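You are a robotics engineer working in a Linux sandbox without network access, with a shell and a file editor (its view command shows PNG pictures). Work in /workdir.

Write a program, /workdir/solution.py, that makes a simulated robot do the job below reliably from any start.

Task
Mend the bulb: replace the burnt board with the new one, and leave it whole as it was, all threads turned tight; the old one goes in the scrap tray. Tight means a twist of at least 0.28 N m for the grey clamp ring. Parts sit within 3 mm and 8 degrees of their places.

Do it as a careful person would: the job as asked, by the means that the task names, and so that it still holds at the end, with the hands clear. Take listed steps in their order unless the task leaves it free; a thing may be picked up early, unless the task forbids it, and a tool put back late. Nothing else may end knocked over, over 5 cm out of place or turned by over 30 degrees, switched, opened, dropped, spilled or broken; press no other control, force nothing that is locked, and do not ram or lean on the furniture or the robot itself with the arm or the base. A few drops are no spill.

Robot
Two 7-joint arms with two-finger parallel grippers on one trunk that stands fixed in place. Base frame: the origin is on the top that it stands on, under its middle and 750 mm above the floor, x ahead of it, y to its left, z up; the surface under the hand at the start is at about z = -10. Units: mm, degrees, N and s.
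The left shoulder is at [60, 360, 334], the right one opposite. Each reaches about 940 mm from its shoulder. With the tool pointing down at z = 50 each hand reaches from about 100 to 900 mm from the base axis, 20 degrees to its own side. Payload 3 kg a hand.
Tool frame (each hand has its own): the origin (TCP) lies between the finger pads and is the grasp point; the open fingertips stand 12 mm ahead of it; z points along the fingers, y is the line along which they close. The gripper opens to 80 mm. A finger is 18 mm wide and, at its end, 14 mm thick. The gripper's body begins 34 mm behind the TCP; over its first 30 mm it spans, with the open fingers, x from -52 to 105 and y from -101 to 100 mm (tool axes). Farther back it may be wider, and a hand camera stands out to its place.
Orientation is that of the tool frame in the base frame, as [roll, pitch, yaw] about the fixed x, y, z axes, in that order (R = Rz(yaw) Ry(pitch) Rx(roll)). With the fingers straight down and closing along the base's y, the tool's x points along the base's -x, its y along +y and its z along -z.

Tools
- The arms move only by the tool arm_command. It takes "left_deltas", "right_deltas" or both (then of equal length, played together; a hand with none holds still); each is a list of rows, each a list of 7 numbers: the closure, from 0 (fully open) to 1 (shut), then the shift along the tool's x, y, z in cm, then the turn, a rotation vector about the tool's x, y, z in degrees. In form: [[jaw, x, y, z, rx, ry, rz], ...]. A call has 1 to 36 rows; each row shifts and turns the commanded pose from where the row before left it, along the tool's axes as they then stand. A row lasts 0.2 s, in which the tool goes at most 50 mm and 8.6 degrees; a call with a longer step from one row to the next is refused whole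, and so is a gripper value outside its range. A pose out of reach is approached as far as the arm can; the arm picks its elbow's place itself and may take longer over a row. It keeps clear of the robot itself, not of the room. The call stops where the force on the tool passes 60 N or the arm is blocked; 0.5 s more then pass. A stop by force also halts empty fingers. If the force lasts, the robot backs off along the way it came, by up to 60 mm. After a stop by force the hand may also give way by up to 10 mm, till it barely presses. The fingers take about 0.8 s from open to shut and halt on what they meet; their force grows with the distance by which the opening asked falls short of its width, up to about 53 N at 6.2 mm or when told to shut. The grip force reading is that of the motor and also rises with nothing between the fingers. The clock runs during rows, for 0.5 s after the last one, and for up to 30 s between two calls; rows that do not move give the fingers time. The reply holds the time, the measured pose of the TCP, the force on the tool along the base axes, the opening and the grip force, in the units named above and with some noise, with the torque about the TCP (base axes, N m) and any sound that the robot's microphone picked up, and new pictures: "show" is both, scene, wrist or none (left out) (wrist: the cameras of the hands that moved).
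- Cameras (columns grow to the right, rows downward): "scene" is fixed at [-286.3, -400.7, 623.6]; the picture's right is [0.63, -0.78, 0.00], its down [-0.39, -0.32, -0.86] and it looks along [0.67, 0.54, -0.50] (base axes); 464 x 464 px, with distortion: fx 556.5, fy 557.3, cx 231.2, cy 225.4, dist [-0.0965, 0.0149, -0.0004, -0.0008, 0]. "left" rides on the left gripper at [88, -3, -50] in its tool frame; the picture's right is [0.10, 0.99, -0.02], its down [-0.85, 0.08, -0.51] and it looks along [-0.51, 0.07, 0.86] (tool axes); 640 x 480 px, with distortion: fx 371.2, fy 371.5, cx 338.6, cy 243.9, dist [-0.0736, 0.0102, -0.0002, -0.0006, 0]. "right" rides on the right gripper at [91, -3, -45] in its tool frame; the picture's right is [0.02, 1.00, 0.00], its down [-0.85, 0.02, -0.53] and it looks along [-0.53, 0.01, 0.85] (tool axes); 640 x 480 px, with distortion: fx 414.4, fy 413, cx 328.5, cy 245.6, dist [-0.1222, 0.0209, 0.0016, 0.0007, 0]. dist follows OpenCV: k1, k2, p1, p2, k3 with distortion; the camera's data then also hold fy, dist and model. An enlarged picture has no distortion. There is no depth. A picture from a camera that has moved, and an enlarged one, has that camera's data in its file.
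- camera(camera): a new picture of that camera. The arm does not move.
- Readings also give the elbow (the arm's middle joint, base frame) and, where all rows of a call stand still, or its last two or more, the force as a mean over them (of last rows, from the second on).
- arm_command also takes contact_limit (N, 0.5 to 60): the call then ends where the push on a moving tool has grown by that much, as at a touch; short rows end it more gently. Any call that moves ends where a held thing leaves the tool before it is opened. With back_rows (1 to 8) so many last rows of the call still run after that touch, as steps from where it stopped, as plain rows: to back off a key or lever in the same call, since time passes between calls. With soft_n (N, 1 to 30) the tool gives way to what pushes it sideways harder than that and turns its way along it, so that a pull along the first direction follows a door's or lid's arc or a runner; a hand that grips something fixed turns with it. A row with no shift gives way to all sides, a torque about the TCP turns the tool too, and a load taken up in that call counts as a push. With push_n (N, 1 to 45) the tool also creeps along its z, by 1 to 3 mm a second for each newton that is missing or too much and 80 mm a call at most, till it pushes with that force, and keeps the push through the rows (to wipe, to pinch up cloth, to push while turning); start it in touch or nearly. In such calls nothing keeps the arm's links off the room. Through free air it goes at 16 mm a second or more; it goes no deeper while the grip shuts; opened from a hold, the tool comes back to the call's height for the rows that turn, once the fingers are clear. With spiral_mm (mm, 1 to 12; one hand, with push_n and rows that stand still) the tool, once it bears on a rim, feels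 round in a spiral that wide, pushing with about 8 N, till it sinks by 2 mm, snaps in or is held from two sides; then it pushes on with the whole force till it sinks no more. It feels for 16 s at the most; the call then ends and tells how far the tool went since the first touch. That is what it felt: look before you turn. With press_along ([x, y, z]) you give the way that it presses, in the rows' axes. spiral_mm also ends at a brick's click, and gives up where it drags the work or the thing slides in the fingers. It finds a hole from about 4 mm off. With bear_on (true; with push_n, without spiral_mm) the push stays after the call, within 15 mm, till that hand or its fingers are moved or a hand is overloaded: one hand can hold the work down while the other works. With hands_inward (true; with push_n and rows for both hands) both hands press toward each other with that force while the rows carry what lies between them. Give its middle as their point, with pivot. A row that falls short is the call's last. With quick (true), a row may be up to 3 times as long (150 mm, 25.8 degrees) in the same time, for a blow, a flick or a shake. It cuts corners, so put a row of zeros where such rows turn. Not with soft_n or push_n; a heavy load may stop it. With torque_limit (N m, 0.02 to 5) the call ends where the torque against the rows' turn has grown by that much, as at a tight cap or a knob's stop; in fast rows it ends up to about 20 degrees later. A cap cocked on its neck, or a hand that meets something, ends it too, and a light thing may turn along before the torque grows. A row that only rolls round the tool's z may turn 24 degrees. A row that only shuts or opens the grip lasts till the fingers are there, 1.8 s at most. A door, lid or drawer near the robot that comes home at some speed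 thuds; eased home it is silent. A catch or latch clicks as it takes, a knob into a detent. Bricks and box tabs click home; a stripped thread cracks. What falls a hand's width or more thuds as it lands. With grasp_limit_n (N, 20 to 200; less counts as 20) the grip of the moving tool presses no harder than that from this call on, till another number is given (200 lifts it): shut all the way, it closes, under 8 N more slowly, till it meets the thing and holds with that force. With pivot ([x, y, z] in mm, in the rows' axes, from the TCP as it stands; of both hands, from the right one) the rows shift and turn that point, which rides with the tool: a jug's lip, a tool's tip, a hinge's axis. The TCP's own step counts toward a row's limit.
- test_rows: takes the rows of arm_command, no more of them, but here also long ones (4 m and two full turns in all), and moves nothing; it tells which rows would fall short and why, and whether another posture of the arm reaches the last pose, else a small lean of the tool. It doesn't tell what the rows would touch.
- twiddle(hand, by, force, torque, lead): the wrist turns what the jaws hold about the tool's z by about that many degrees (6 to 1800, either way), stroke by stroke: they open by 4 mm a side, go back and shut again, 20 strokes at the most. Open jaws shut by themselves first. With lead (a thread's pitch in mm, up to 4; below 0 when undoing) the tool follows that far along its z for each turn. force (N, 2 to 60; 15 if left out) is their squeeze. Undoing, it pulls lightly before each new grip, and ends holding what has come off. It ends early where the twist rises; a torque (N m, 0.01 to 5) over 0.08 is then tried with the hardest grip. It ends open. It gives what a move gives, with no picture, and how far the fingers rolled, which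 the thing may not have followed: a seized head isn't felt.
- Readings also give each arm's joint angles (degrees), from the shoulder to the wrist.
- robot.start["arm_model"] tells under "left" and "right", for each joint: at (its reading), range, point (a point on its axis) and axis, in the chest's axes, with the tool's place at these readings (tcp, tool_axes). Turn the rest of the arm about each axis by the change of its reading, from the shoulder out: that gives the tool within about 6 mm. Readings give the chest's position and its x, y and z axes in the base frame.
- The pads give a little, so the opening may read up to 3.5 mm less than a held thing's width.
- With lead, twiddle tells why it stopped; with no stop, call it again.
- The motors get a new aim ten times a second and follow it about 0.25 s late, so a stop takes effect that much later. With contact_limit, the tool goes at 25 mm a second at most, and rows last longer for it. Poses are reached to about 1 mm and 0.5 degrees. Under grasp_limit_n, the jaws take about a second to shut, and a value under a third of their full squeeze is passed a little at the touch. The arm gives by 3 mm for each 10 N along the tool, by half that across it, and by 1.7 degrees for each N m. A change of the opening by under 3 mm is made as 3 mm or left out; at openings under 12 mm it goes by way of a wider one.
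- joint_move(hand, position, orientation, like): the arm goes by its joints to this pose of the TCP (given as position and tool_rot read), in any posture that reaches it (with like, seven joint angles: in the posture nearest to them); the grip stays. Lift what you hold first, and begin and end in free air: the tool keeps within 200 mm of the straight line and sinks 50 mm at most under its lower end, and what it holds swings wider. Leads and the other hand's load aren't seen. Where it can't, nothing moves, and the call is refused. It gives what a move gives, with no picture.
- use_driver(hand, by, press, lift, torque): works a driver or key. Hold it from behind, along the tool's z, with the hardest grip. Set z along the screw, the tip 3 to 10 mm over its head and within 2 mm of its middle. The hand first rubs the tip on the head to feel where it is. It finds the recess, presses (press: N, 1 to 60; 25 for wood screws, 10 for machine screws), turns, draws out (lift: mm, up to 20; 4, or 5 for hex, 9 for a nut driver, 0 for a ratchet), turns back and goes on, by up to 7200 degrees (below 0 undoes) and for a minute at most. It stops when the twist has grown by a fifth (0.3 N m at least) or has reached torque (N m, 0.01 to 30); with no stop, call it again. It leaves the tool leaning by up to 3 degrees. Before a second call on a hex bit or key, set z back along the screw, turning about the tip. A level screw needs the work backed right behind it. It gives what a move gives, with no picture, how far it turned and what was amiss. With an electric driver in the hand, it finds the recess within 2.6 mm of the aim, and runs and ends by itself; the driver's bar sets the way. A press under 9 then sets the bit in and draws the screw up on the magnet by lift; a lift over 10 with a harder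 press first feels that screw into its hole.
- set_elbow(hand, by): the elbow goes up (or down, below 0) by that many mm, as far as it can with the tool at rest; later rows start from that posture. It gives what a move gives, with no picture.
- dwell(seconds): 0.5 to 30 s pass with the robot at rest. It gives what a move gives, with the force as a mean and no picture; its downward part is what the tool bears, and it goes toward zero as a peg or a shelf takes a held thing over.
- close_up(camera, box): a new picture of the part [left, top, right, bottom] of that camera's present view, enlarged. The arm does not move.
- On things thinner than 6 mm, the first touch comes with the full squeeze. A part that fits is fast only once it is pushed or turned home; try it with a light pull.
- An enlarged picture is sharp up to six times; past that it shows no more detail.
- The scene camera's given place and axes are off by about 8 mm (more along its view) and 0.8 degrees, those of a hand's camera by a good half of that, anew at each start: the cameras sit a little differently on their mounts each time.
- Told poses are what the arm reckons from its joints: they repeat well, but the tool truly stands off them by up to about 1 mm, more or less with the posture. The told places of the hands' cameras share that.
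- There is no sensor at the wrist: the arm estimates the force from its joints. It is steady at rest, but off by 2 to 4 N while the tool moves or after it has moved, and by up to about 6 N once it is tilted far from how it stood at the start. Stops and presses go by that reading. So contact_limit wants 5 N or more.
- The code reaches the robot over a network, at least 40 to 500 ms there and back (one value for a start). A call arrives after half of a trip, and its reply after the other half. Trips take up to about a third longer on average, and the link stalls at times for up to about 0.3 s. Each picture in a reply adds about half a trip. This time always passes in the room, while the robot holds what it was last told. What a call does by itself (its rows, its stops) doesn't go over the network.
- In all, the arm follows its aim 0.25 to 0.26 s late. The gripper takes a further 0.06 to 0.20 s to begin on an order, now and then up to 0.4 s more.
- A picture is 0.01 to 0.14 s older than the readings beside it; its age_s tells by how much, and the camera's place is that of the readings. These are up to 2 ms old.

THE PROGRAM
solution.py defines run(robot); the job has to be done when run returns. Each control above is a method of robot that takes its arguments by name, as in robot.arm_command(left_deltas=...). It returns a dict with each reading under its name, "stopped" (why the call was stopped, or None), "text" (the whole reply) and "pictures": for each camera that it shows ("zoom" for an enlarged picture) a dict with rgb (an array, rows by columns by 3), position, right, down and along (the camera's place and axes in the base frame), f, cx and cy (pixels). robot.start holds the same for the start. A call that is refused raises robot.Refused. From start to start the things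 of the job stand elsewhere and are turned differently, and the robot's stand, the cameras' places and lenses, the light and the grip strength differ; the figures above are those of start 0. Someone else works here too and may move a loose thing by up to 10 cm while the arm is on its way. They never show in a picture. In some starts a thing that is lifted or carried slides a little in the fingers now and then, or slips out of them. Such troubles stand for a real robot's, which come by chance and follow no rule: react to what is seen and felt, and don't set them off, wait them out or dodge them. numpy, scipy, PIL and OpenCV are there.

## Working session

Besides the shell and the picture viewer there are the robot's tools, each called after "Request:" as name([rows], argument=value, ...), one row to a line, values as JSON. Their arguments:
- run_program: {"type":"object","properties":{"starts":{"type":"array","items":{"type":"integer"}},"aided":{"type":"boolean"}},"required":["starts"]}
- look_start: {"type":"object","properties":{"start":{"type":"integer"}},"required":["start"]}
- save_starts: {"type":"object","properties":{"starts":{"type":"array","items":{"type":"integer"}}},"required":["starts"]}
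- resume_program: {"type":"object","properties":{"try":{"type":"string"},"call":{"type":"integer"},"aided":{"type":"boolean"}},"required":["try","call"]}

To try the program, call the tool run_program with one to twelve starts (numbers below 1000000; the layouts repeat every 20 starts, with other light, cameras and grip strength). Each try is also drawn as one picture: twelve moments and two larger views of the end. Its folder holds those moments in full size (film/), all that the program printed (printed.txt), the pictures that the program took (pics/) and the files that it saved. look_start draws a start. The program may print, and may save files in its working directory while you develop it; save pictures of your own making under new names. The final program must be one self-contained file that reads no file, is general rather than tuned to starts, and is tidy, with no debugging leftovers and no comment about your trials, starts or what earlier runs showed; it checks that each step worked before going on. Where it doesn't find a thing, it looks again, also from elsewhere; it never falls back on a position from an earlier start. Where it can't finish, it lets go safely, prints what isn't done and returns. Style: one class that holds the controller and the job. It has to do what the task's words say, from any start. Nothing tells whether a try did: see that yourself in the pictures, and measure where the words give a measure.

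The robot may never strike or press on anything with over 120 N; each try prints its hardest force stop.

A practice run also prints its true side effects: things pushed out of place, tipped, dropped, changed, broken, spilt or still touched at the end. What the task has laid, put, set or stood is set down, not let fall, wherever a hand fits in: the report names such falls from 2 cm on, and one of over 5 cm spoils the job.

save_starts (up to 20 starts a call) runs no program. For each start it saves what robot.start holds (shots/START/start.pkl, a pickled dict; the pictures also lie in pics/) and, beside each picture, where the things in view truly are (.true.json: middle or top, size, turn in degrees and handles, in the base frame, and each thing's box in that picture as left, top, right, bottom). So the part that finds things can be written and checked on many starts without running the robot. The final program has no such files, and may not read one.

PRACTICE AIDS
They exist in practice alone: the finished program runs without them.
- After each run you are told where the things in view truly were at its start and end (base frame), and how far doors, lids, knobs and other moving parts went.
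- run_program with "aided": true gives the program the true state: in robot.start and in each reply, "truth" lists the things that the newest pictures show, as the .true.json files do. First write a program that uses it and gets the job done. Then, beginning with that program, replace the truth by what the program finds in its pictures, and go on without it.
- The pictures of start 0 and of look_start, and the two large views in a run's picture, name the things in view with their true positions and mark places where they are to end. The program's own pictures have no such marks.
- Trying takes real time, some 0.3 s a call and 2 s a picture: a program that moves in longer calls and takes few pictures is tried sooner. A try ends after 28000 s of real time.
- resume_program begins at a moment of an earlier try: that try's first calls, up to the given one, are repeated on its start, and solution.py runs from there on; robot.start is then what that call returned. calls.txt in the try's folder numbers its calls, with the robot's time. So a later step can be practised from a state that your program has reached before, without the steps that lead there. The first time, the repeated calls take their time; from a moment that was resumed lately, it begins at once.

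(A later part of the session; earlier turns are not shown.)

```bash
        self.set_jaws(self.held_width + 20)
        self.drive(self.aim + (22 + 0.5 * part.height) * UP, step=12)

    def park(self):
        """Sets the held part down on a free spot of the table, as nearly upright as the hand can."""
        part = self.held
        spots = self.layer(0)[::4, ::4].reshape(-1, 3)
        aside = norm(spots[:, :2] - self.bulb[:2, 3], axis=1)
        spots = spots[(aside > 115) & (aside < 400) & (self.room(spots + [0, 0, 10]) > part.radius + 20)]
        if not len(spots):
            raise RuntimeError("there is no free spot on the table")
        level = self.level_tilt()
        tilts = [level] if -20 < level < 40 else np.clip(level, [-33, -30, -26, -22], [55, 50, 45, 40])
        poses = self.placings(spots, YAWS[::3], tilts)
        costs = (0.06 * norm(poses[:, :2] - self.bulb[:2, 3], axis=1) + 0.03 * abs(poses[:, 3] - self.aim[3])
                 + 4 * abs(poses[:, 4] - level))
        for place in (self.dome.place, self.ring.place, self.new.place, self.tray):
            if place is not None:
                costs += 0.2 * np.maximum(135 - norm(poses[:, :2] - place[:2, 3], axis=1), 0)
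        self.lower(self.approach(poses, self.merits(poses, 80, part, 30) - costs, 30))
        self.release()
        self.confirm(part)

    def fetch(self, part, most_tilt, extra_cost=None):
        """Gets a part upright into the fingers, first standing it up elsewhere if need be."""
        for _ in range(6):
            self.pick_up(part, extra_cost)
            if abs(self.level_tilt()) < most_tilt and abs(self.held_width - part.grip_width) < 10:
                return
            self.park()
        raise RuntimeError(f"the {part.name} could not be stood upright")

    def set_on_bulb(self, part, rest):
        """Fetches the ring or the dome and sets it on the bulb, its foot about a height over the flange."""
        self.fetch(part, 12)
        foot = [self.bulb[:3, 3] + [0, 0, rest]]
        poses = self.placings(foot, YAWS, [self.level_tilt()])
        yaw = self.approach(poses, self.merits(poses, 80, part, 42) - 0.05 * abs(poses[:, 3] - self.aim[3]), 42)[3]
        for _ in range(3):
            self.inspect_held()
            pose = self.placings(foot, [yaw], [self.level_tilt()])[0]
            if self.lower(pose) < 3.5:
                self.release()
                if self.confirm(part) and self.on_bulb(part, rest, 3.5):
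                    return
                break
            self.drive(pose + 42 * UP, step=9)
        raise RuntimeError(f"the {part.name} does not sit square on the bulb")

    # ------------------------------------------------------------------ the ring's thread

    def reach_for_ring(self, undoing):
        """Puts the open fingers around the ring; gives the yaws at which a stroke begins and ends."""
        poses = np.array([(*self.bulb[:2, 3], self.ring.place[2, 3] + self.ring.grip_height, yaw, 0, 0) for yaw in YAWS])
        merits = self.merits(poses, 72, self.ring, 30) - 0.02 * abs(YAWS - 50 * MIRROR[self.hand][3])
        strokes = [(merits[first:first + span + 1].min() + 1.5 * span, first, first + span)
                   for span in range(3, 13) for first in range(len(YAWS) - span)]
        self.set_jaws(72)
        for merit, low, high in sorted(strokes, reverse=True)[:120:3]:
            start, end = (poses[low], poses[high]) if undoing else (poses[high], poses[low])
            if np.isfinite(merit) and self.allowed([start + 30 * UP, start, end]):
                self.travel(start + 30 * UP)
                if self.feel_down(start, 9, 5):
                    raise RuntimeError("the fingers do not go around the ring")
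                return start[3], end[3]
        raise RuntimeError("there is no room to turn the ring")

    def turn_ring(self, angle, turn, **limits):
        """Turns the gripped ring along its thread; a positive angle undoes it."""
        return self.drive(self.aim + angle * (YAW + UP * THREAD_PITCH / 360), turn=turn, **limits)

    def swing_back(self, yaw):
        self.set_jaws(self.ring.grip_width + 14)
        self.drive(np.array([*self.bulb[:2, 3], self.aim[2], yaw, 0, 0]) - (yaw - self.aim[3]) * YAW,
                   np.array([*self.bulb[:2, 3], self.aim[2], yaw, 0, 0]), turn=22)

    def grip_ring(self, force):
        self.set_jaws(0, force)
        if abs(self.width() - self.ring.grip_width) > 5:
            self.ring.place = None
            raise RuntimeError("the fingers did not get hold of the ring")

    def unscrew_ring(self):
        """Turns the ring stroke by stroke until it follows a light pull, and lifts it off."""
        start, end = self.reach_for_ring(undoing=True)
        for turned in np.arange(end - start, 1800, end - start):
            self.grip_ring(200)
            self.turn_ring(end - start, 20)
            height, force = self.measured()[2], self.read("contact_force")[2]
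            self.drive(self.aim + 3 * UP)
            if self.measured()[2] - height > 1.7 and self.read("contact_force")[2] - force > -5:
                self.ring.place = frame(self.measured()[:3] - [0, 0, self.ring.grip_height])
                return self.lift_off(self.ring)
            self.drive(self.aim - 3 * UP)
            self.swing_back(start)
        raise RuntimeError("the ring does not come off")

    def tighten_ring(self, yaw):
        """Turns the ring home in small steps; gives the twist that it bore, in N m."""
        self.swing_back(yaw)
        self.grip_ring(200)
        slack = self.read("moment")[2]
        for _ in range(14):
            self.turn_ring(-2, 2)
            if self.read("moment")[2] - slack > 2.4 * TIGHT_TORQUE:
                break
        twist = self.read("moment")[2]
        self.set_jaws(self.ring.grip_width + 14)
        return twist - max(self.read("moment")[2], slack)

    def screw_ring_down(self):
        start, end = self.reach_for_ring(undoing=False)
        lowest = self.bulb[2, 3] + self.ring.grip_height - 0.5
        for turned in np.arange(start - end, 2000, start - end):
            self.grip_ring(28)
            self.drive(self.aim - 0.8 * UP)
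            resisted = self.turn_ring(end - start, 12, torque_limit=0.35)
            self.set_jaws(self.ring.grip_width + 14)
            self.drive(self.aim + max(0.8, lowest - self.aim[2]) * UP)
            if (resisted or turned > 1000) and self.tighten_ring(start) > 1.4 * TIGHT_TORQUE:
                self.set_jaws(80)
                return self.drive(self.aim + 33 * UP, step=12)
            self.swing_back(start)
        raise RuntimeError("the ring does not get tight")

    # ------------------------------------------------------------------ the steps of the job

    def survey(self):
        """Checks the camera, finds the bulb, the tray and the new board, and maps all else."""
        self.take_over("left")
        self.drive(REST * MIRROR["left"])
        self.take_over("right")
        views = []
        for shift in (0, 30):
            views += self.sweep(SURVEY + [-shift, -shift, 2 * shift, 0, 0, 0])
            self.learn_colours(views)
            self.calibrate(views)
            if self.find_bulb(views) and self.find_tray(views):
                break
        else:
            raise RuntimeError("the bulb and the scrap tray are not both to be seen")
        self.make_parts()
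        self.carve(views)
        for spot in self.sightings(self.new, views, self.bulb[:3, 3])[:1]:
            self.new.place = frame([*spot[:2], self.table])
        self.chart()
        near = self.look_around(self.bulb[:3, 3] + [0, 0, 20], 200, 3)
        self.calibrate(views + near)
        self.bulb, growth, _ = self.fit(near, np.multiply(HEAD, self.size), self.bulb, [2, 2, 2, 0, 0, 0, 0.02], reach=2)
        self.size *= growth
        spot = self.new.place
        self.make_parts()
        self.new.place = spot
        self.carve(near)
        self.chart()

    def make_parts(self):
        self.dome = self.make_part("dome", DOME, "white", 27, 57)
        self.ring = self.make_part("clamp ring", RING, "grey", 17, 50)
        self.old = self.make_part("burnt board", BOARD, "burnt", 21.5, 11.5)
        self.new = self.make_part("new board", BOARD, "new", 21.5, 11.5)
        self.dome.place = self.bulb

    def remove_dome(self):
        if self.off_axis(self.dome) < 100:
            self.pick_up(self.dome)
            self.ring.place, self.old.place = self.bulb, self.bulb @ frame([0, 0, SEAT_HEIGHT * self.size])
            self.park()

    def measure_ring(self):
        """Takes the bulb's axis from the ring, now that it is in sight."""
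        views = self.look_around(self.bulb[:3, 3] + self.ring.middle, 150, 2, 42)
        place, _, support = self.fit(views, self.ring.tubes, self.bulb, [2, 2, 1, 0, 0, 0, 0.01], reach=2)
        if support < 0.65:
            raise RuntimeError("the clamp ring is not to be seen on the bulb")
        self.bulb = frame([*place[:2, 3], min(place[2, 3], self.bulb[2, 3] + 0.7)])
        self.ring.place, self.old.place = place, self.bulb @ frame([0, 0, SEAT_HEIGHT * self.size])

    def remove_ring(self):
        if self.on_bulb(self.ring, 1.5, 4):
            self.unscrew_ring()
        elif self.off_axis(self.ring) < 100:
            self.pick_up(self.ring)
        if self.held is not None:
            self.park()

    def in_tray(self, point, view):
        """Whether a view shows the tray's floor all around a point."""
        visible, red = self.sample(view, point + circle(self.old.radius + 5, 0, np.arange(0, 360, 10)), self.masks(view)["red"])
        return visible.sum() > 8 and red[visible].mean() > 0.8

    def scrap_old_board(self):
        part = self.old
        inside = abs(transform(inv(self.tray), transform(self.locate(part), part.middle)))
        if (inside < [*self.tray_half - 12, 24]).all():
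            return
        self.pick_up(part)
        for _ in range(3):
            play = np.maximum(self.tray_half - part.radius - 14, 0)
            spots = transform(self.tray, [(x * play[0], y * play[1], 4) for x, y in product((0, -1, 1), repeat=2)])
            level = np.clip(self.level_tilt(), -20, 40)
            poses = self.placings(spots, YAWS, level + np.arange(-30, 31, 5))
            costs = (0.8 * abs(poses[:, 4] - level) + 0.1 * norm(poses[:, :2] - self.tray[:2, 3], axis=1)
                     + 0.03 * abs(poses[:, 3] - self.aim[3]))
            pose = self.approach(poses, self.merits(poses, self.held_width + 20, part, 50) - costs, 50)
            if self.in_tray(np.r_[(hand_frame(pose) @ self.in_hand)[:2, 3], self.table + 4], self.look()):
                self.lower(pose)
                self.release()
                if self.confirm(part) and self.in_tray(part.place[:3, 3], self.look()):
                    return
                break
            self.find_tray(self.look_around(self.tray[:3, 3], 320, 3))
        raise RuntimeError("the burnt board is not seen in the scrap tray")

    def measure_pins(self):
        views = self.look_around(self.bulb[:3, 3] + [0, 0, 8], 135, 3, 34)
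        self.seat = self.find_pins(views)
        if self.seat is None:
            raise RuntimeError("the two pins are not to be seen")

    def over_pins(self, spin, tilt):
        """The yaws that line up with the pins a board held with its holes at a spin to the hand's yaw."""
        return wrap(heading(self.seat[:3, 0]) - spin, 180) + np.array([-180, 0, 180])

    def seating_cost(self, grasps):
        """How awkward it would be to seat the new board after each of these grasps."""
        yaws = wrap(grasps[:, 3] + heading(self.seat[:3, 0]) - heading(self.new.place[:3, 0]), 180)
        poses = grasps.copy()
        poses[:, :3], poses[:, 3] = self.seat[:3, 3] + [0, 0, self.new.grip_height], yaws
        return -np.max([self.merits(poses + half * YAW, 32) for half in (-180, 0, 180)], 0).clip(-30)

    def seatings(self):
        """The hand poses that put the held board's holes on the pins."""
        tilt = self.level_tilt()
        holes = (hand_frame([0, 0, 0, 0, tilt, 0]) @ self.in_hand)[:3, 0]
        yaw = wrap(heading(self.seat[:3, 0]) - heading(holes), 180)
        return self.placings([self.seat[:3, 3]], yaw + np.array([-180, 0, 180]), [tilt])

    def fit_new_board(self):
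        part = self.new
        self.set_jaws(34)
        self.look_around(transform(self.locate(part), part.middle), 170, 1)
        self.confirm(part)
        if self.on_bulb(part, SEAT_HEIGHT, 2):
            return
        self.fetch(part, 23, self.seating_cost)
        poses = self.seatings()
        self.approach(poses, self.merits(poses, 32, part, 24) - 0.03 * abs(poses[:, 3] - self.aim[3]), 24)
        for offset in [(0, 0, 0)] * 2 + list(circle(1.2, 0, [0, 180, 90, 270])):
            if not self.inspect_held():
                break
            poses = self.seatings()
            pose = poses[abs(poses[:, 3] - self.aim[3]).argmin()] + np.r_[offset, 0, 0, 0]
            if self.lower(pose) < 3.2:
                self.release()
                if self.confirm(part) and self.on_bulb(part, SEAT_HEIGHT, 2):
                    return
                break
            self.drive(pose + 20 * UP, step=6)
        raise RuntimeError("the new board does not sit on its pins")

    def fit_ring(self):
        if not self.on_bulb(self.ring, 2, 4):
            self.set_on_bulb(self.ring, 3.5)
        self.screw_ring_down()
        self.ring.place = self.bulb
        if not (self.confirm(self.ring) and self.on_bulb(self.ring, 0, 2)):
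            self.remove_ring()
            raise RuntimeError("the ring got tight before it was home")

    def fit_dome(self):
        if not self.on_bulb(self.dome, 1, 3):
            self.set_on_bulb(self.dome, 1)
        if not self.snapped:
            self.press_dome()
        if not (self.snapped and self.confirm(self.dome) and self.on_bulb(self.dome, 0, 2.5)):
            self.remove_dome()
            raise RuntimeError("the dome did not snap home")

    def press_dome(self):
        """Presses on the middle of the dome with both fingertips until it snaps home."""
        self.set_jaws(13)
        poses = np.array([(*self.bulb[:3, 3] + [0, 0, self.dome.height + 12], yaw, 0, 0) for yaw in YAWS])
        pose = self.approach(poses, self.merits(poses, 13, self.dome, 12) - 0.1 * abs(YAWS - self.aim[3]), 12)
        unloaded = self.read("contact_force")
        self.feel_down(pose - 3 * UP, 6, 2)
        for _ in range(16):
            force = self.read("contact_force") - unloaded
            if self.snapped or force[2] > 48:
                break
            self.drive(self.aim + [*0.1 * force[:2], -1.5, 0, 0, 0])
        self.drive(self.aim + 35 * UP, step=8)
        self.set_jaws(80)

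    def withdraw(self):
        self.travel(SURVEY[2] * MIRROR[self.hand] * [1, 1, 1, 1, 0, 0])

    def let_go(self):
        """After a mishap: sets down what the hand holds, opens the fingers and draws them clear."""
        for action in (self.park, self.set_down_here, self.draw_clear):
            if (self.held is None) == (action == self.draw_clear):
                try:
                    action()
                except (RuntimeError, self.robot.Refused) as trouble:
                    print(f"While letting go: {trouble}")

    def set_down_here(self):
        self.feel_down(self.aim + (self.table - self.aim[2]) * UP)
        self.release()

    def draw_clear(self):
        self.set_jaws(self.width() + 16)
        self.drive(self.aim + np.clip(200 - self.aim[2], 0, 45) * UP, step=10)

    def attempt(self, step):
        """Does a step, starting it afresh after each mishap; tells whether it got done."""
        for _ in range(6):
            try:
                step()
                return True
            except (RuntimeError, self.robot.Refused) as trouble:
                print(f"Mishap: {trouble}")
                self.let_go()
        return False

    def mend(self):
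        steps = [(self.survey, "look over the bench"),
                 (self.remove_dome, "take the dome off"),
                 (self.measure_ring, "find the clamp ring"),
                 (self.remove_ring, "unscrew the clamp ring"),
                 (self.scrap_old_board, "put the burnt board in the scrap tray"),
                 (self.measure_pins, "find the pins"),
                 (self.fit_new_board, "seat the new board"),
                 (self.fit_ring, "screw the clamp ring tight"),
                 (self.fit_dome, "snap the dome on"),
                 (self.withdraw, "take the hand away")]
        for number, (step, _) in enumerate(steps):
            if not self.attempt(step):
                print("Not done: " + "; ".join(words for _, words in steps[number:]))
                return
        print("The bulb is mended and the burnt board is in the scrap tray.")


def run(robot):
    BulbMender(robot).mend()
E
sed -i 's/^from itertools import/import re\nfrom itertools import/' p0_head.py
sed -i 's/plates = \[frame(\[\*self.bulb\[:2, 3\], self.table + 10\]/plates = [frame([*self.bulb[:2, 3], self.table]/; s/np.clip(circle(100, 0, np.arange(0, 360, 4)), \[-62, -42, 0\], \[62, 42, 0\])/np.clip(circle(100, 10, np.arange(0, 360, 4)), [-64, -44, 0], [64, 44, 10])/' p2_find.py
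cat > wrap.py <<'E'


# ---- development wrapper
import pickle as _pk, time as _tm, contextlib as _cl, traceback as _tb, sys as _sys
np.set_printoptions(precision=1, suppress=True, linewidth=200)
class _Spy:
    def __init__(s, robot): s.r=robot; s.start=robot.start; s.Refused=robot.Refused; s.T={}; s.n=0; s.m=None; s.upd(robot.start)
    def upd(s, r):
        for t in r.get('truth') or []:
            if 'centre' in t: s.T[t['name']]=t
    def __getattr__(s, name):
        def call(**kw):
            r=getattr(s.r,name)(**kw); s.n+=1; s.upd(r); h=s.m.hand
            if name=='arm_command':
                known=('clock','left_','right_','chest','pictures','right joints','left joints')
                print(f"   #{s.n} t{r['clock']} n{len(kw[h+'_deltas'])}",r[h+'_position'],r[h+'_tool_rot'],'F',r[h+'_contact_force'],'Mz',r[h+'_moment'][2],'w',r[h+'_grip_width'],r[h+'_grip_force'],'q',[int(a) for a in r[h+'_joint angles']],*[k[:7]+str(v) for k,v in kw.items() if 'delt' not in k],*[t[:170] for t in r['text'].split('\n') if not t.startswith(known)])
            elif name=='test_rows' and 'every row' not in r['text']: print(f'   #{s.n} test',r['text'][:200].replace('\n',' '))
            return r
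        return call
def _pl(P): return None if P is None else f'{P[:3,3]} ax{np.degrees(P[:3,2])} yaw{heading(P[:3,0]):.1f}'
class Dev(BulbMender):
    k=0
    def true(s,part):
        for k,t in s.robot.T.items():
            if part.name in k: return f"TRUE {t['centre'][:2]} {t['foot_top_z']} tilt{t['tilt']} yaw{t['yaw']}"
        return ''
    def make_view(s,p,pose,width):
        s.k+=1; f=_sys._getframe(2); tag=f.f_code.co_name
        if tag=='look_around': tag=f.f_back.f_code.co_name
        q=dict(p,truth=dict(s.robot.T),pose=pose,width=width,call=s.robot.n,state={k:getattr(s,k) for k in('mount','table','size','bulb','seat','tray','tray_half','plate','white','table_tone','in_hand')},held=s.held and s.held.name,places={x.name:x.place for x in(s.dome,s.ring,s.old,s.new) if x})
        _pk.dump(q,open(f"{s.k:03d}_{tag}{'' if 'dist' in p else '_z'}.pkl",'wb')); return BulbMender.make_view(s,p,pose,width)
    def attempt(s,step):
        print('STEP',step.__name__,'call',s.robot.n); r=BulbMender.attempt(s,step)
        if step.__name__ in('survey','measure_ring','measure_pins') and r: print('BULB',_pl(s.bulb),'size %.3f table %.1f'%(s.size,s.table),'seat',_pl(s.seat),'mount',s.mount[:3,3],s.true(s.dome) if step.__name__=='survey' else '')
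        return r
    def confirm(s,part):
        b=part.place; r=BulbMender.confirm(s,part); print('CONFIRM',s.k,part.name,_pl(part.place),'was',b[:3,3],'sup %.2f'%s.sup,s.true(part)); return r
    def fit(s,*a,**k):
        r=BulbMender.fit(s,*a,**k); s.sup=max(r[2],s.sup if getattr(s,'supk',0)==s.k else 0); s.supk=s.k; return r
    def inspect_held(s):
        b=s.in_hand; r=BulbMender.inspect_held(s); print('HELD',s.k,s.held.name,r,_pl(s.in_hand),'was',_pl(b),'world',_pl(hand_frame(s.measured())@s.in_hand),'sup %.2f'%s.sup,s.true(s.held)); return r
    def recognise(s,part,views,c):
        r=BulbMender.recognise(s,part,views,c); print('RECOGNISE',s.k,part.name,c,_pl(r[0]),'q %.2f'%r[1],s.true(part)); return r
    def approach(s,poses,merits,lift=0):
        t=_tm.time(); n=np.isfinite(merits).sum()
        try: p=BulbMender.approach(s,poses,merits,lift)
        except RuntimeError: print('APPROACH failed',n,'of',len(poses),_sys._getframe(1).f_code.co_name); raise
        print('APPROACH',_sys._getframe(1).f_code.co_name,p,f'{n}/{len(poses)} clear %.0f slack %.0f'%(s.clearance(s.aim[None],s.width())[0],s.slack(p[None])[0])); return p
    def lower(s,pose):
        r=BulbMender.lower(s,pose); print('LOWER %.1f'%r); return r
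    def tighten_ring(s,*a):
        r=BulbMender.tighten_ring(s,*a); print('TWIST %.2f'%r); return r
def run(robot):
    t=_tm.time()
    with open('log.txt','w',buffering=1) as f, _cl.redirect_stdout(f):
        spy=_Spy(robot); spy.m=Dev(spy)
        try: spy.m.mend()
        except Exception: print('CRASH',_tb.format_exc()[-900:].replace('\n','|'))
    L=[l[:900 if l.startswith('CRASH') else 110].strip() for l in open('log.txt') if l.startswith(('Mishap','Not done','The bulb','CRASH','While'))]
    print(' / '.join(L[:4]+L[4:][-1:]),'real %d s'%(_tm.time()-t))
E
cat > mk.sh <<'E'
#!/bin/sh
cd /workdir/dev; cat p0_head.py p1_vision.py p2_find.py p3_move.py p4_job.py "$@" > ../solution.py; python3 -m py_compile ../solution.py && wc -l ../solution.py
E
chmod +x mk.sh; ./mk.sh wrap.py; grep -h "STOP" ../runs/012_start*/log.txt | sed 's/.*STOP//' | sed 's/row [0-9]*//' | sort | uniq -c; grep -h -o "stopped in row.*" ../runs/*/printed.txt ../runs/*/calls.txt| sed 's/row [0-9]*//' | cut -c1-200| sort | uniq -c
```

```text
1378 ../solution.py
      3  ['hardest press of base, trunk or arm so far: 65 N', 'stops so far: 3', 'stopped in  (right hand): the force on the tool changed by as much as was asked; the ']
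      1  ['hardest press of base, trunk or arm so far: 65 N', 'stops so far: 4, the hardest at 201 N', 'stopped in  (right hand): the force on the tool changed by as much as was asked; the ']
      1  ['hardest press of base, trunk or arm so far: 65 N', 'stops so far: 4, the hardest at 201 N', 'stopped in  (right hand): the force on the tool passed its limit at 201 N (the readin']
     13  ['stopped in  (right hand): the force on the tool changed by as much as was asked; the ']
      4  ['stopped in  (right hand): the force on the tool changed by as much as was asked; the']
      2  ['stopped in  (right hand): the torque grew by the amount asked; the commanded pose is ']
      1  ['the right wrist leant on something, up to 133 N', 'hardest press of base, trunk or arm so far: 65 N', 'stops so far: 2', 'stopped in  (right hand): the arm was blocked (hand on something outside); the comman']
      1  ['the right wrist leant on something, up to 34 N', 'hardest press of base, trunk or arm so far: 65 N', 'stops so far: 3', 'stopped in  (right hand): the arm was blocked; the commanded pose is now the measured']
      1  ['the right wrist leant on something, up to 67 N', 'hardest press of base, trunk or arm so far: 65 N', 'stops so far: 1', 'stopped in  (right hand): the arm was blocked; the commanded pose is now the measured']
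      1 stopped in  (right hand): the force on the tool changed by as much as was asked; the ']
      2 stopped in  (right hand): the force on the tool changed by as much as was asked; the commanded pose now lies on the row's line, as far along as the tool got ["stopped in row 6 (right hand): the force 
      4 stopped in  (right hand): the force on the tool changed by as much as was asked; the']
      1 stopped in  (right hand): the torque grew by the amount asked; the commanded pose is ']
      1 stopped in  (right hand): the torque grew by the amount asked; the commanded pose is now the measured one
```

```bash
cd /workdir/dev && cat mk.sh && cat p0_head.py && cat wrap.py
```

```text
#!/bin/sh
cd /workdir/dev; cat p0_head.py p1_vision.py p2_find.py p3_move.py p4_job.py "$@" > ../solution.py; python3 -m py_compile ../solution.py && wc -l ../solution.py
"""Mends the LED bulb: dome off, clamp ring off, burnt board into the scrap tray,
new board onto the pins, ring turned tight, dome snapped on.

Lengths are in mm and angles in degrees. A hand pose is [x, y, z, yaw, tilt, lean]; with all
three angles zero the fingers point down and the camera is on the robot's side. A part's place
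is a 4 x 4 frame at the middle of its foot, with z along its axis.
"""
import re
from itertools import combinations, product
from types import SimpleNamespace

import cv2
import numpy as np
from numpy.linalg import inv, norm
from scipy import ndimage
from scipy.optimize import least_squares
from scipy.spatial.transform import Rotation

# Round parts at nominal size, as tubes: inner radius, outer radius, foot, top, top edge radius.
DOME = [(27, 29, 0, 46.8, 10.8)]
HEAD = [(0, 29, -4.3, 46.8, 10.8)]
RING = [(21.3, 25.1, 0.5, 8.2, 0), (17, 25, 8.2, 16.8, 0)]
BOARD = [(0, 19.8, 0, 1.5, 0), (0, 5.8, 1.5, 21, 1), (0, 5, 20, 21, 0)]
SOCKET = [(0, 29, -4, 0.3, 0), (0, 21, 0.3, 5.6, 0)]
FLANGE_HEIGHT = 82.0
SEAT_HEIGHT = 5.6
PIN_RADIUS = 10.5
LED_RADIUS = 14.8
THREAD_PITCH = 1.5
TIGHT_TORQUE = 0.28

# The grid of the obstacle map.
CELL = 5.0
MAP_CORNER = np.array([-40.0, -560.0])
MAP_CELLS = (148, 236)
MAP_LAYERS = 62

# Right-hand poses above everything on the bench, from which all of it is seen; and out of the way.
SURVEY = np.array([
    (350, -230, 350, 0, 34, 0), (250, -60, 340, -20, 10, 0), (340, 30, 350, 0, 34, 0),
    (250, 150, 340, 10, 10, 0), (310, 220, 350, 10, 32, 0), (400, 250, 340, 70, 10, 0),
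    (410, 220, 340, 140, 5, 0), (390, 190, 340, 205, 0, 0), (410, 20, 340, 180, 5, 0),
    (410, -170, 340, 140, 0, 0), (330, -140, 340, 80, 0, 0)])
REST = np.array([300, -520, 620, 0, 0, 0])
MIRROR = {"right": np.ones(6), "left": np.array([1, -1, 1, -1, 1, -1])}
SHOULDER = np.array([60, -360, 334])
UP = np.array([0, 0, 1, 0, 0, 0])
YAW = np.array([0, 0, 0, 1, 0, 0])
YAWS = np.arange(-240, 241, 10)

# The gripper's body, its camera and the last link as spheres in the tool frame: x, y, z, radius.
HAND = np.array(
    [(x, y, -42, 8) for x in (-9, 9) for y in np.linspace(-94, 94, 11)]
    + [(0, y, z, 20) for y in (-82, -50, 50, 82) for z in (-62, -87)]
    + [(x, y, z, 4) for x, z in ((-48, -52), (-48, -86), (79, -54), (108, -54), (108, -86)) for y in (-9, 9)]
    + [(-38, 0, -68, 14), (94, 0, -70, 18), (58, 0, -90, 15), (0, -58, -130, 22)]
    + [(0, 0, z, 46) for z in (-135, -175, -215, -260)])
LEAST_CLEARANCE = 7


def unit(vectors):
    return vectors / np.maximum(norm(vectors, axis=-1, keepdims=True), 1e-9)


def frame(position=(0, 0, 0), turn=(0, 0, 0)):
    """The frame at a position, turned by a rotation vector."""
    result = np.eye(4)
    result[:3, :3] = Rotation.from_rotvec(turn, degrees=True).as_matrix()
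    result[:3, 3] = position
    return result


def transform(place, points):
    return np.asarray(points, float) @ place[:3, :3].T + place[:3, 3]


def circle(radius, height, angles):
    angles = np.radians(angles)
    return np.stack(np.broadcast_arrays(radius * np.cos(angles), radius * np.sin(angles), height), -1)


def wrap(angle, period=360):
    return (angle + period / 2) % period - period / 2


def hand_frame(poses):
    """The tool frames of one hand pose or of many."""
    poses = np.asarray(poses, float)
    angles = poses[..., [5, 4, 3]] * [1, -1, 1] + [180, 0, 180]
    result = np.tile(np.eye(4), poses.shape[:-1] + (1, 1))
    result[..., :3, :3] = Rotation.from_euler("xyz", angles, degrees=True).as_matrix()
    result[..., :3, 3] = poses[..., :3]
    return result


def slant(place):
    """How far a part's axis is from upright."""
    return np.degrees(np.arccos(np.clip(place[2, 2], -1, 1)))


def heading(vector):
    return np.degrees(np.arctan2(vector[..., 1], vector[..., 0]))


def along(waypoints, step, turn):
    """Hand poses through the waypoints, at most a step and a turn apart."""
    poses = [waypoints[0]]
    for start, end in zip(waypoints, waypoints[1:]):
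        change = end - start
        count = int(np.ceil(max(norm(change[:3]) / step, abs(change[3:]).sum() / turn) - 1e-6))
        poses += [start + change * (i + 1) / count for i in range(count)]
    return np.array(poses, float)


def corner_distance(a, b):
    """Signed distance from a square corner, given the signed distances from its two faces."""
    return np.hypot(np.maximum(a, 0), np.maximum(b, 0)) + np.minimum(np.maximum(a, b), 0)


def block_distance(half_sides, top, points):
    """Signed distance of points, given in its frame, from a block that stands on the table."""
    outline = corner_distance(*np.moveaxis(abs(points[..., :2]) - half_sides, -1, 0))
    return corner_distance(outline, points[..., 2] - top)


def tube_distance(tubes, points):
    """Signed distance of points, given in a part's frame, from that part."""
    r, z = np.hypot(points[..., 0], points[..., 1]), points[..., 2]
    nearest = np.inf
    for inner, outer, foot, top, edge in tubes:
        solid = np.maximum(corner_distance(r - outer + edge, z - top + edge) - edge, foot - z)
        if inner:
            solid = np.maximum(solid, np.minimum(inner - r, top - edge - z) if edge else inner - r)
        nearest = np.minimum(nearest, solid)
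    return nearest


class BulbMender:
    """The controller and the job."""

    def __init__(self, robot):
        self.robot, self.reply = robot, robot.start
        self.hand, self.aim, self.opening = "right", np.zeros(6), 80.0
        self.mount, self.camera = np.eye(4), None
        self.white = self.table_tone = None
        self.table, self.size = 0.0, 1.0
        self.bulb = self.plate = self.seat = self.tray = self.tray_half = None
        self.empty = np.zeros(MAP_CELLS + (MAP_LAYERS,), bool)
        self.solid = self.distances = None
        self.dome = self.ring = self.old = self.new = None
        self.held = self.in_hand = self.held_width = None
        self.snapped = True

    def make_part(self, name, tubes, colour, grip_height, grip_width):
        """A loose part at this bulb's size. Its place is None while it is not known."""
        tubes = np.multiply(tubes, self.size)
        skin = []
        for inner, outer, foot, top, edge in tubes[:2]:
            for radius, height in ((outer, foot), (outer, (foot + top) / 2), (outer, top - edge), (outer - edge, top)):
                skin.append(circle(radius, height, np.arange(0, 360, 20)))
        return SimpleNamespace(
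            name=name, tubes=tubes, colour=colour, skin=np.concatenate(skin), radius=tubes[:, 1].max(),
            height=tubes[:, 3].max(), middle=np.array([0, 0, tubes[:, 3].max() / 2]),
            grip_height=grip_height * self.size, grip_width=grip_width * self.size,
            place=None, last_seen=self.bulb[:3, 3])



# ---- development wrapper
import pickle as _pk, time as _tm, contextlib as _cl, traceback as _tb, sys as _sys
np.set_printoptions(precision=1, suppress=True, linewidth=200)
class _Spy:
    def __init__(s, robot): s.r=robot; s.start=robot.start; s.Refused=robot.Refused; s.T={}; s.n=0; s.m=None; s.upd(robot.start)
    def upd(s, r):
        for t in r.get('truth') or []:
            if 'centre' in t: s.T[t['name']]=t
    def __getattr__(s, name):
        def call(**kw):
            r=getattr(s.r,name)(**kw); s.n+=1; s.upd(r); h=s.m.hand
            if name=='arm_command':
                known=('clock','left_','right_','chest','pictures','right joints','left joints')
                print(f"   #{s.n} t{r['clock']} n{len(kw[h+'_deltas'])}",r[h+'_position'],r[h+'_tool_rot'],'F',r[h+'_contact_force'],'Mz',r[h+'_moment'][2],'w',r[h+'_grip_width'],r[h+'_grip_force'],'q',[int(a) for a in r[h+'_joint angles']],*[k[:7]+str(v) for k,v in kw.items() if 'delt' not in k],*[t[:170] for t in r['text'].split('\n') if not t.startswith(known)])
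            elif name=='test_rows' and 'every row' not in r['text']: print(f'   #{s.n} test',r['text'][:200].replace('\n',' '))
            return r
        return call
def _pl(P): return None if P is None else f'{P[:3,3]} ax{np.degrees(P[:3,2])} yaw{heading(P[:3,0]):.1f}'
class Dev(BulbMender):
    k=0
    def true(s,part):
        for k,t in s.robot.T.items():
            if part.name in k: return f"TRUE {t['centre'][:2]} {t['foot_top_z']} tilt{t['tilt']} yaw{t['yaw']}"
        return ''
    def make_view(s,p,pose,width):
        s.k+=1; f=_sys._getframe(2); tag=f.f_code.co_name
        if tag=='look_around': tag=f.f_back.f_code.co_name
        q=dict(p,truth=dict(s.robot.T),pose=pose,width=width,call=s.robot.n,state={k:getattr(s,k) for k in('mount','table','size','bulb','seat','tray','tray_half','plate','white','table_tone','in_hand')},held=s.held and s.held.name,places={x.name:x.place for x in(s.dome,s.ring,s.old,s.new) if x})
        _pk.dump(q,open(f"{s.k:03d}_{tag}{'' if 'dist' in p else '_z'}.pkl",'wb')); return BulbMender.make_view(s,p,pose,width)
    def attempt(s,step):
        print('STEP',step.__name__,'call',s.robot.n); r=BulbMender.attempt(s,step)
        if step.__name__ in('survey','measure_ring','measure_pins') and r: print('BULB',_pl(s.bulb),'size %.3f table %.1f'%(s.size,s.table),'seat',_pl(s.seat),'mount',s.mount[:3,3],s.true(s.dome) if step.__name__=='survey' else '')
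        return r
    def confirm(s,part):
        b=part.place; r=BulbMender.confirm(s,part); print('CONFIRM',s.k,part.name,_pl(part.place),'was',b[:3,3],'sup %.2f'%s.sup,s.true(part)); return r
    def fit(s,*a,**k):
        r=BulbMender.fit(s,*a,**k); s.sup=max(r[2],s.sup if getattr(s,'supk',0)==s.k else 0); s.supk=s.k; return r
    def inspect_held(s):
        b=s.in_hand; r=BulbMender.inspect_held(s); print('HELD',s.k,s.held.name,r,_pl(s.in_hand),'was',_pl(b),'world',_pl(hand_frame(s.measured())@s.in_hand),'sup %.2f'%s.sup,s.true(s.held)); return r
    def recognise(s,part,views,c):
        r=BulbMender.recognise(s,part,views,c); print('RECOGNISE',s.k,part.name,c,_pl(r[0]),'q %.2f'%r[1],s.true(part)); return r
    def approach(s,poses,merits,lift=0):
        t=_tm.time(); n=np.isfinite(merits).sum()
        try: p=BulbMender.approach(s,poses,merits,lift)
        except RuntimeError: print('APPROACH failed',n,'of',len(poses),_sys._getframe(1).f_code.co_name); raise
        print('APPROACH',_sys._getframe(1).f_code.co_name,p,f'{n}/{len(poses)} clear %.0f slack %.0f'%(s.clearance(s.aim[None],s.width())[0],s.slack(p[None])[0])); return p
    def lower(s,pose):
        r=BulbMender.lower(s,pose); print('LOWER %.1f'%r); return r
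    def tighten_ring(s,*a):
        r=BulbMender.tighten_ring(s,*a); print('TWIST %.2f'%r); return r
def run(robot):
    t=_tm.time()
    with open('log.txt','w',buffering=1) as f, _cl.redirect_stdout(f):
        spy=_Spy(robot); spy.m=Dev(spy)
        try: spy.m.mend()
        except Exception: print('CRASH',_tb.format_exc()[-900:].replace('\n','|'))
    L=[l[:900 if l.startswith('CRASH') else 110].strip() for l in open('log.txt') if l.startswith(('Mishap','Not done','The bulb','CRASH','While'))]
    print(' / '.join(L[:4]+L[4:][-1:]),'real %d s'%(_tm.time()-t))
```

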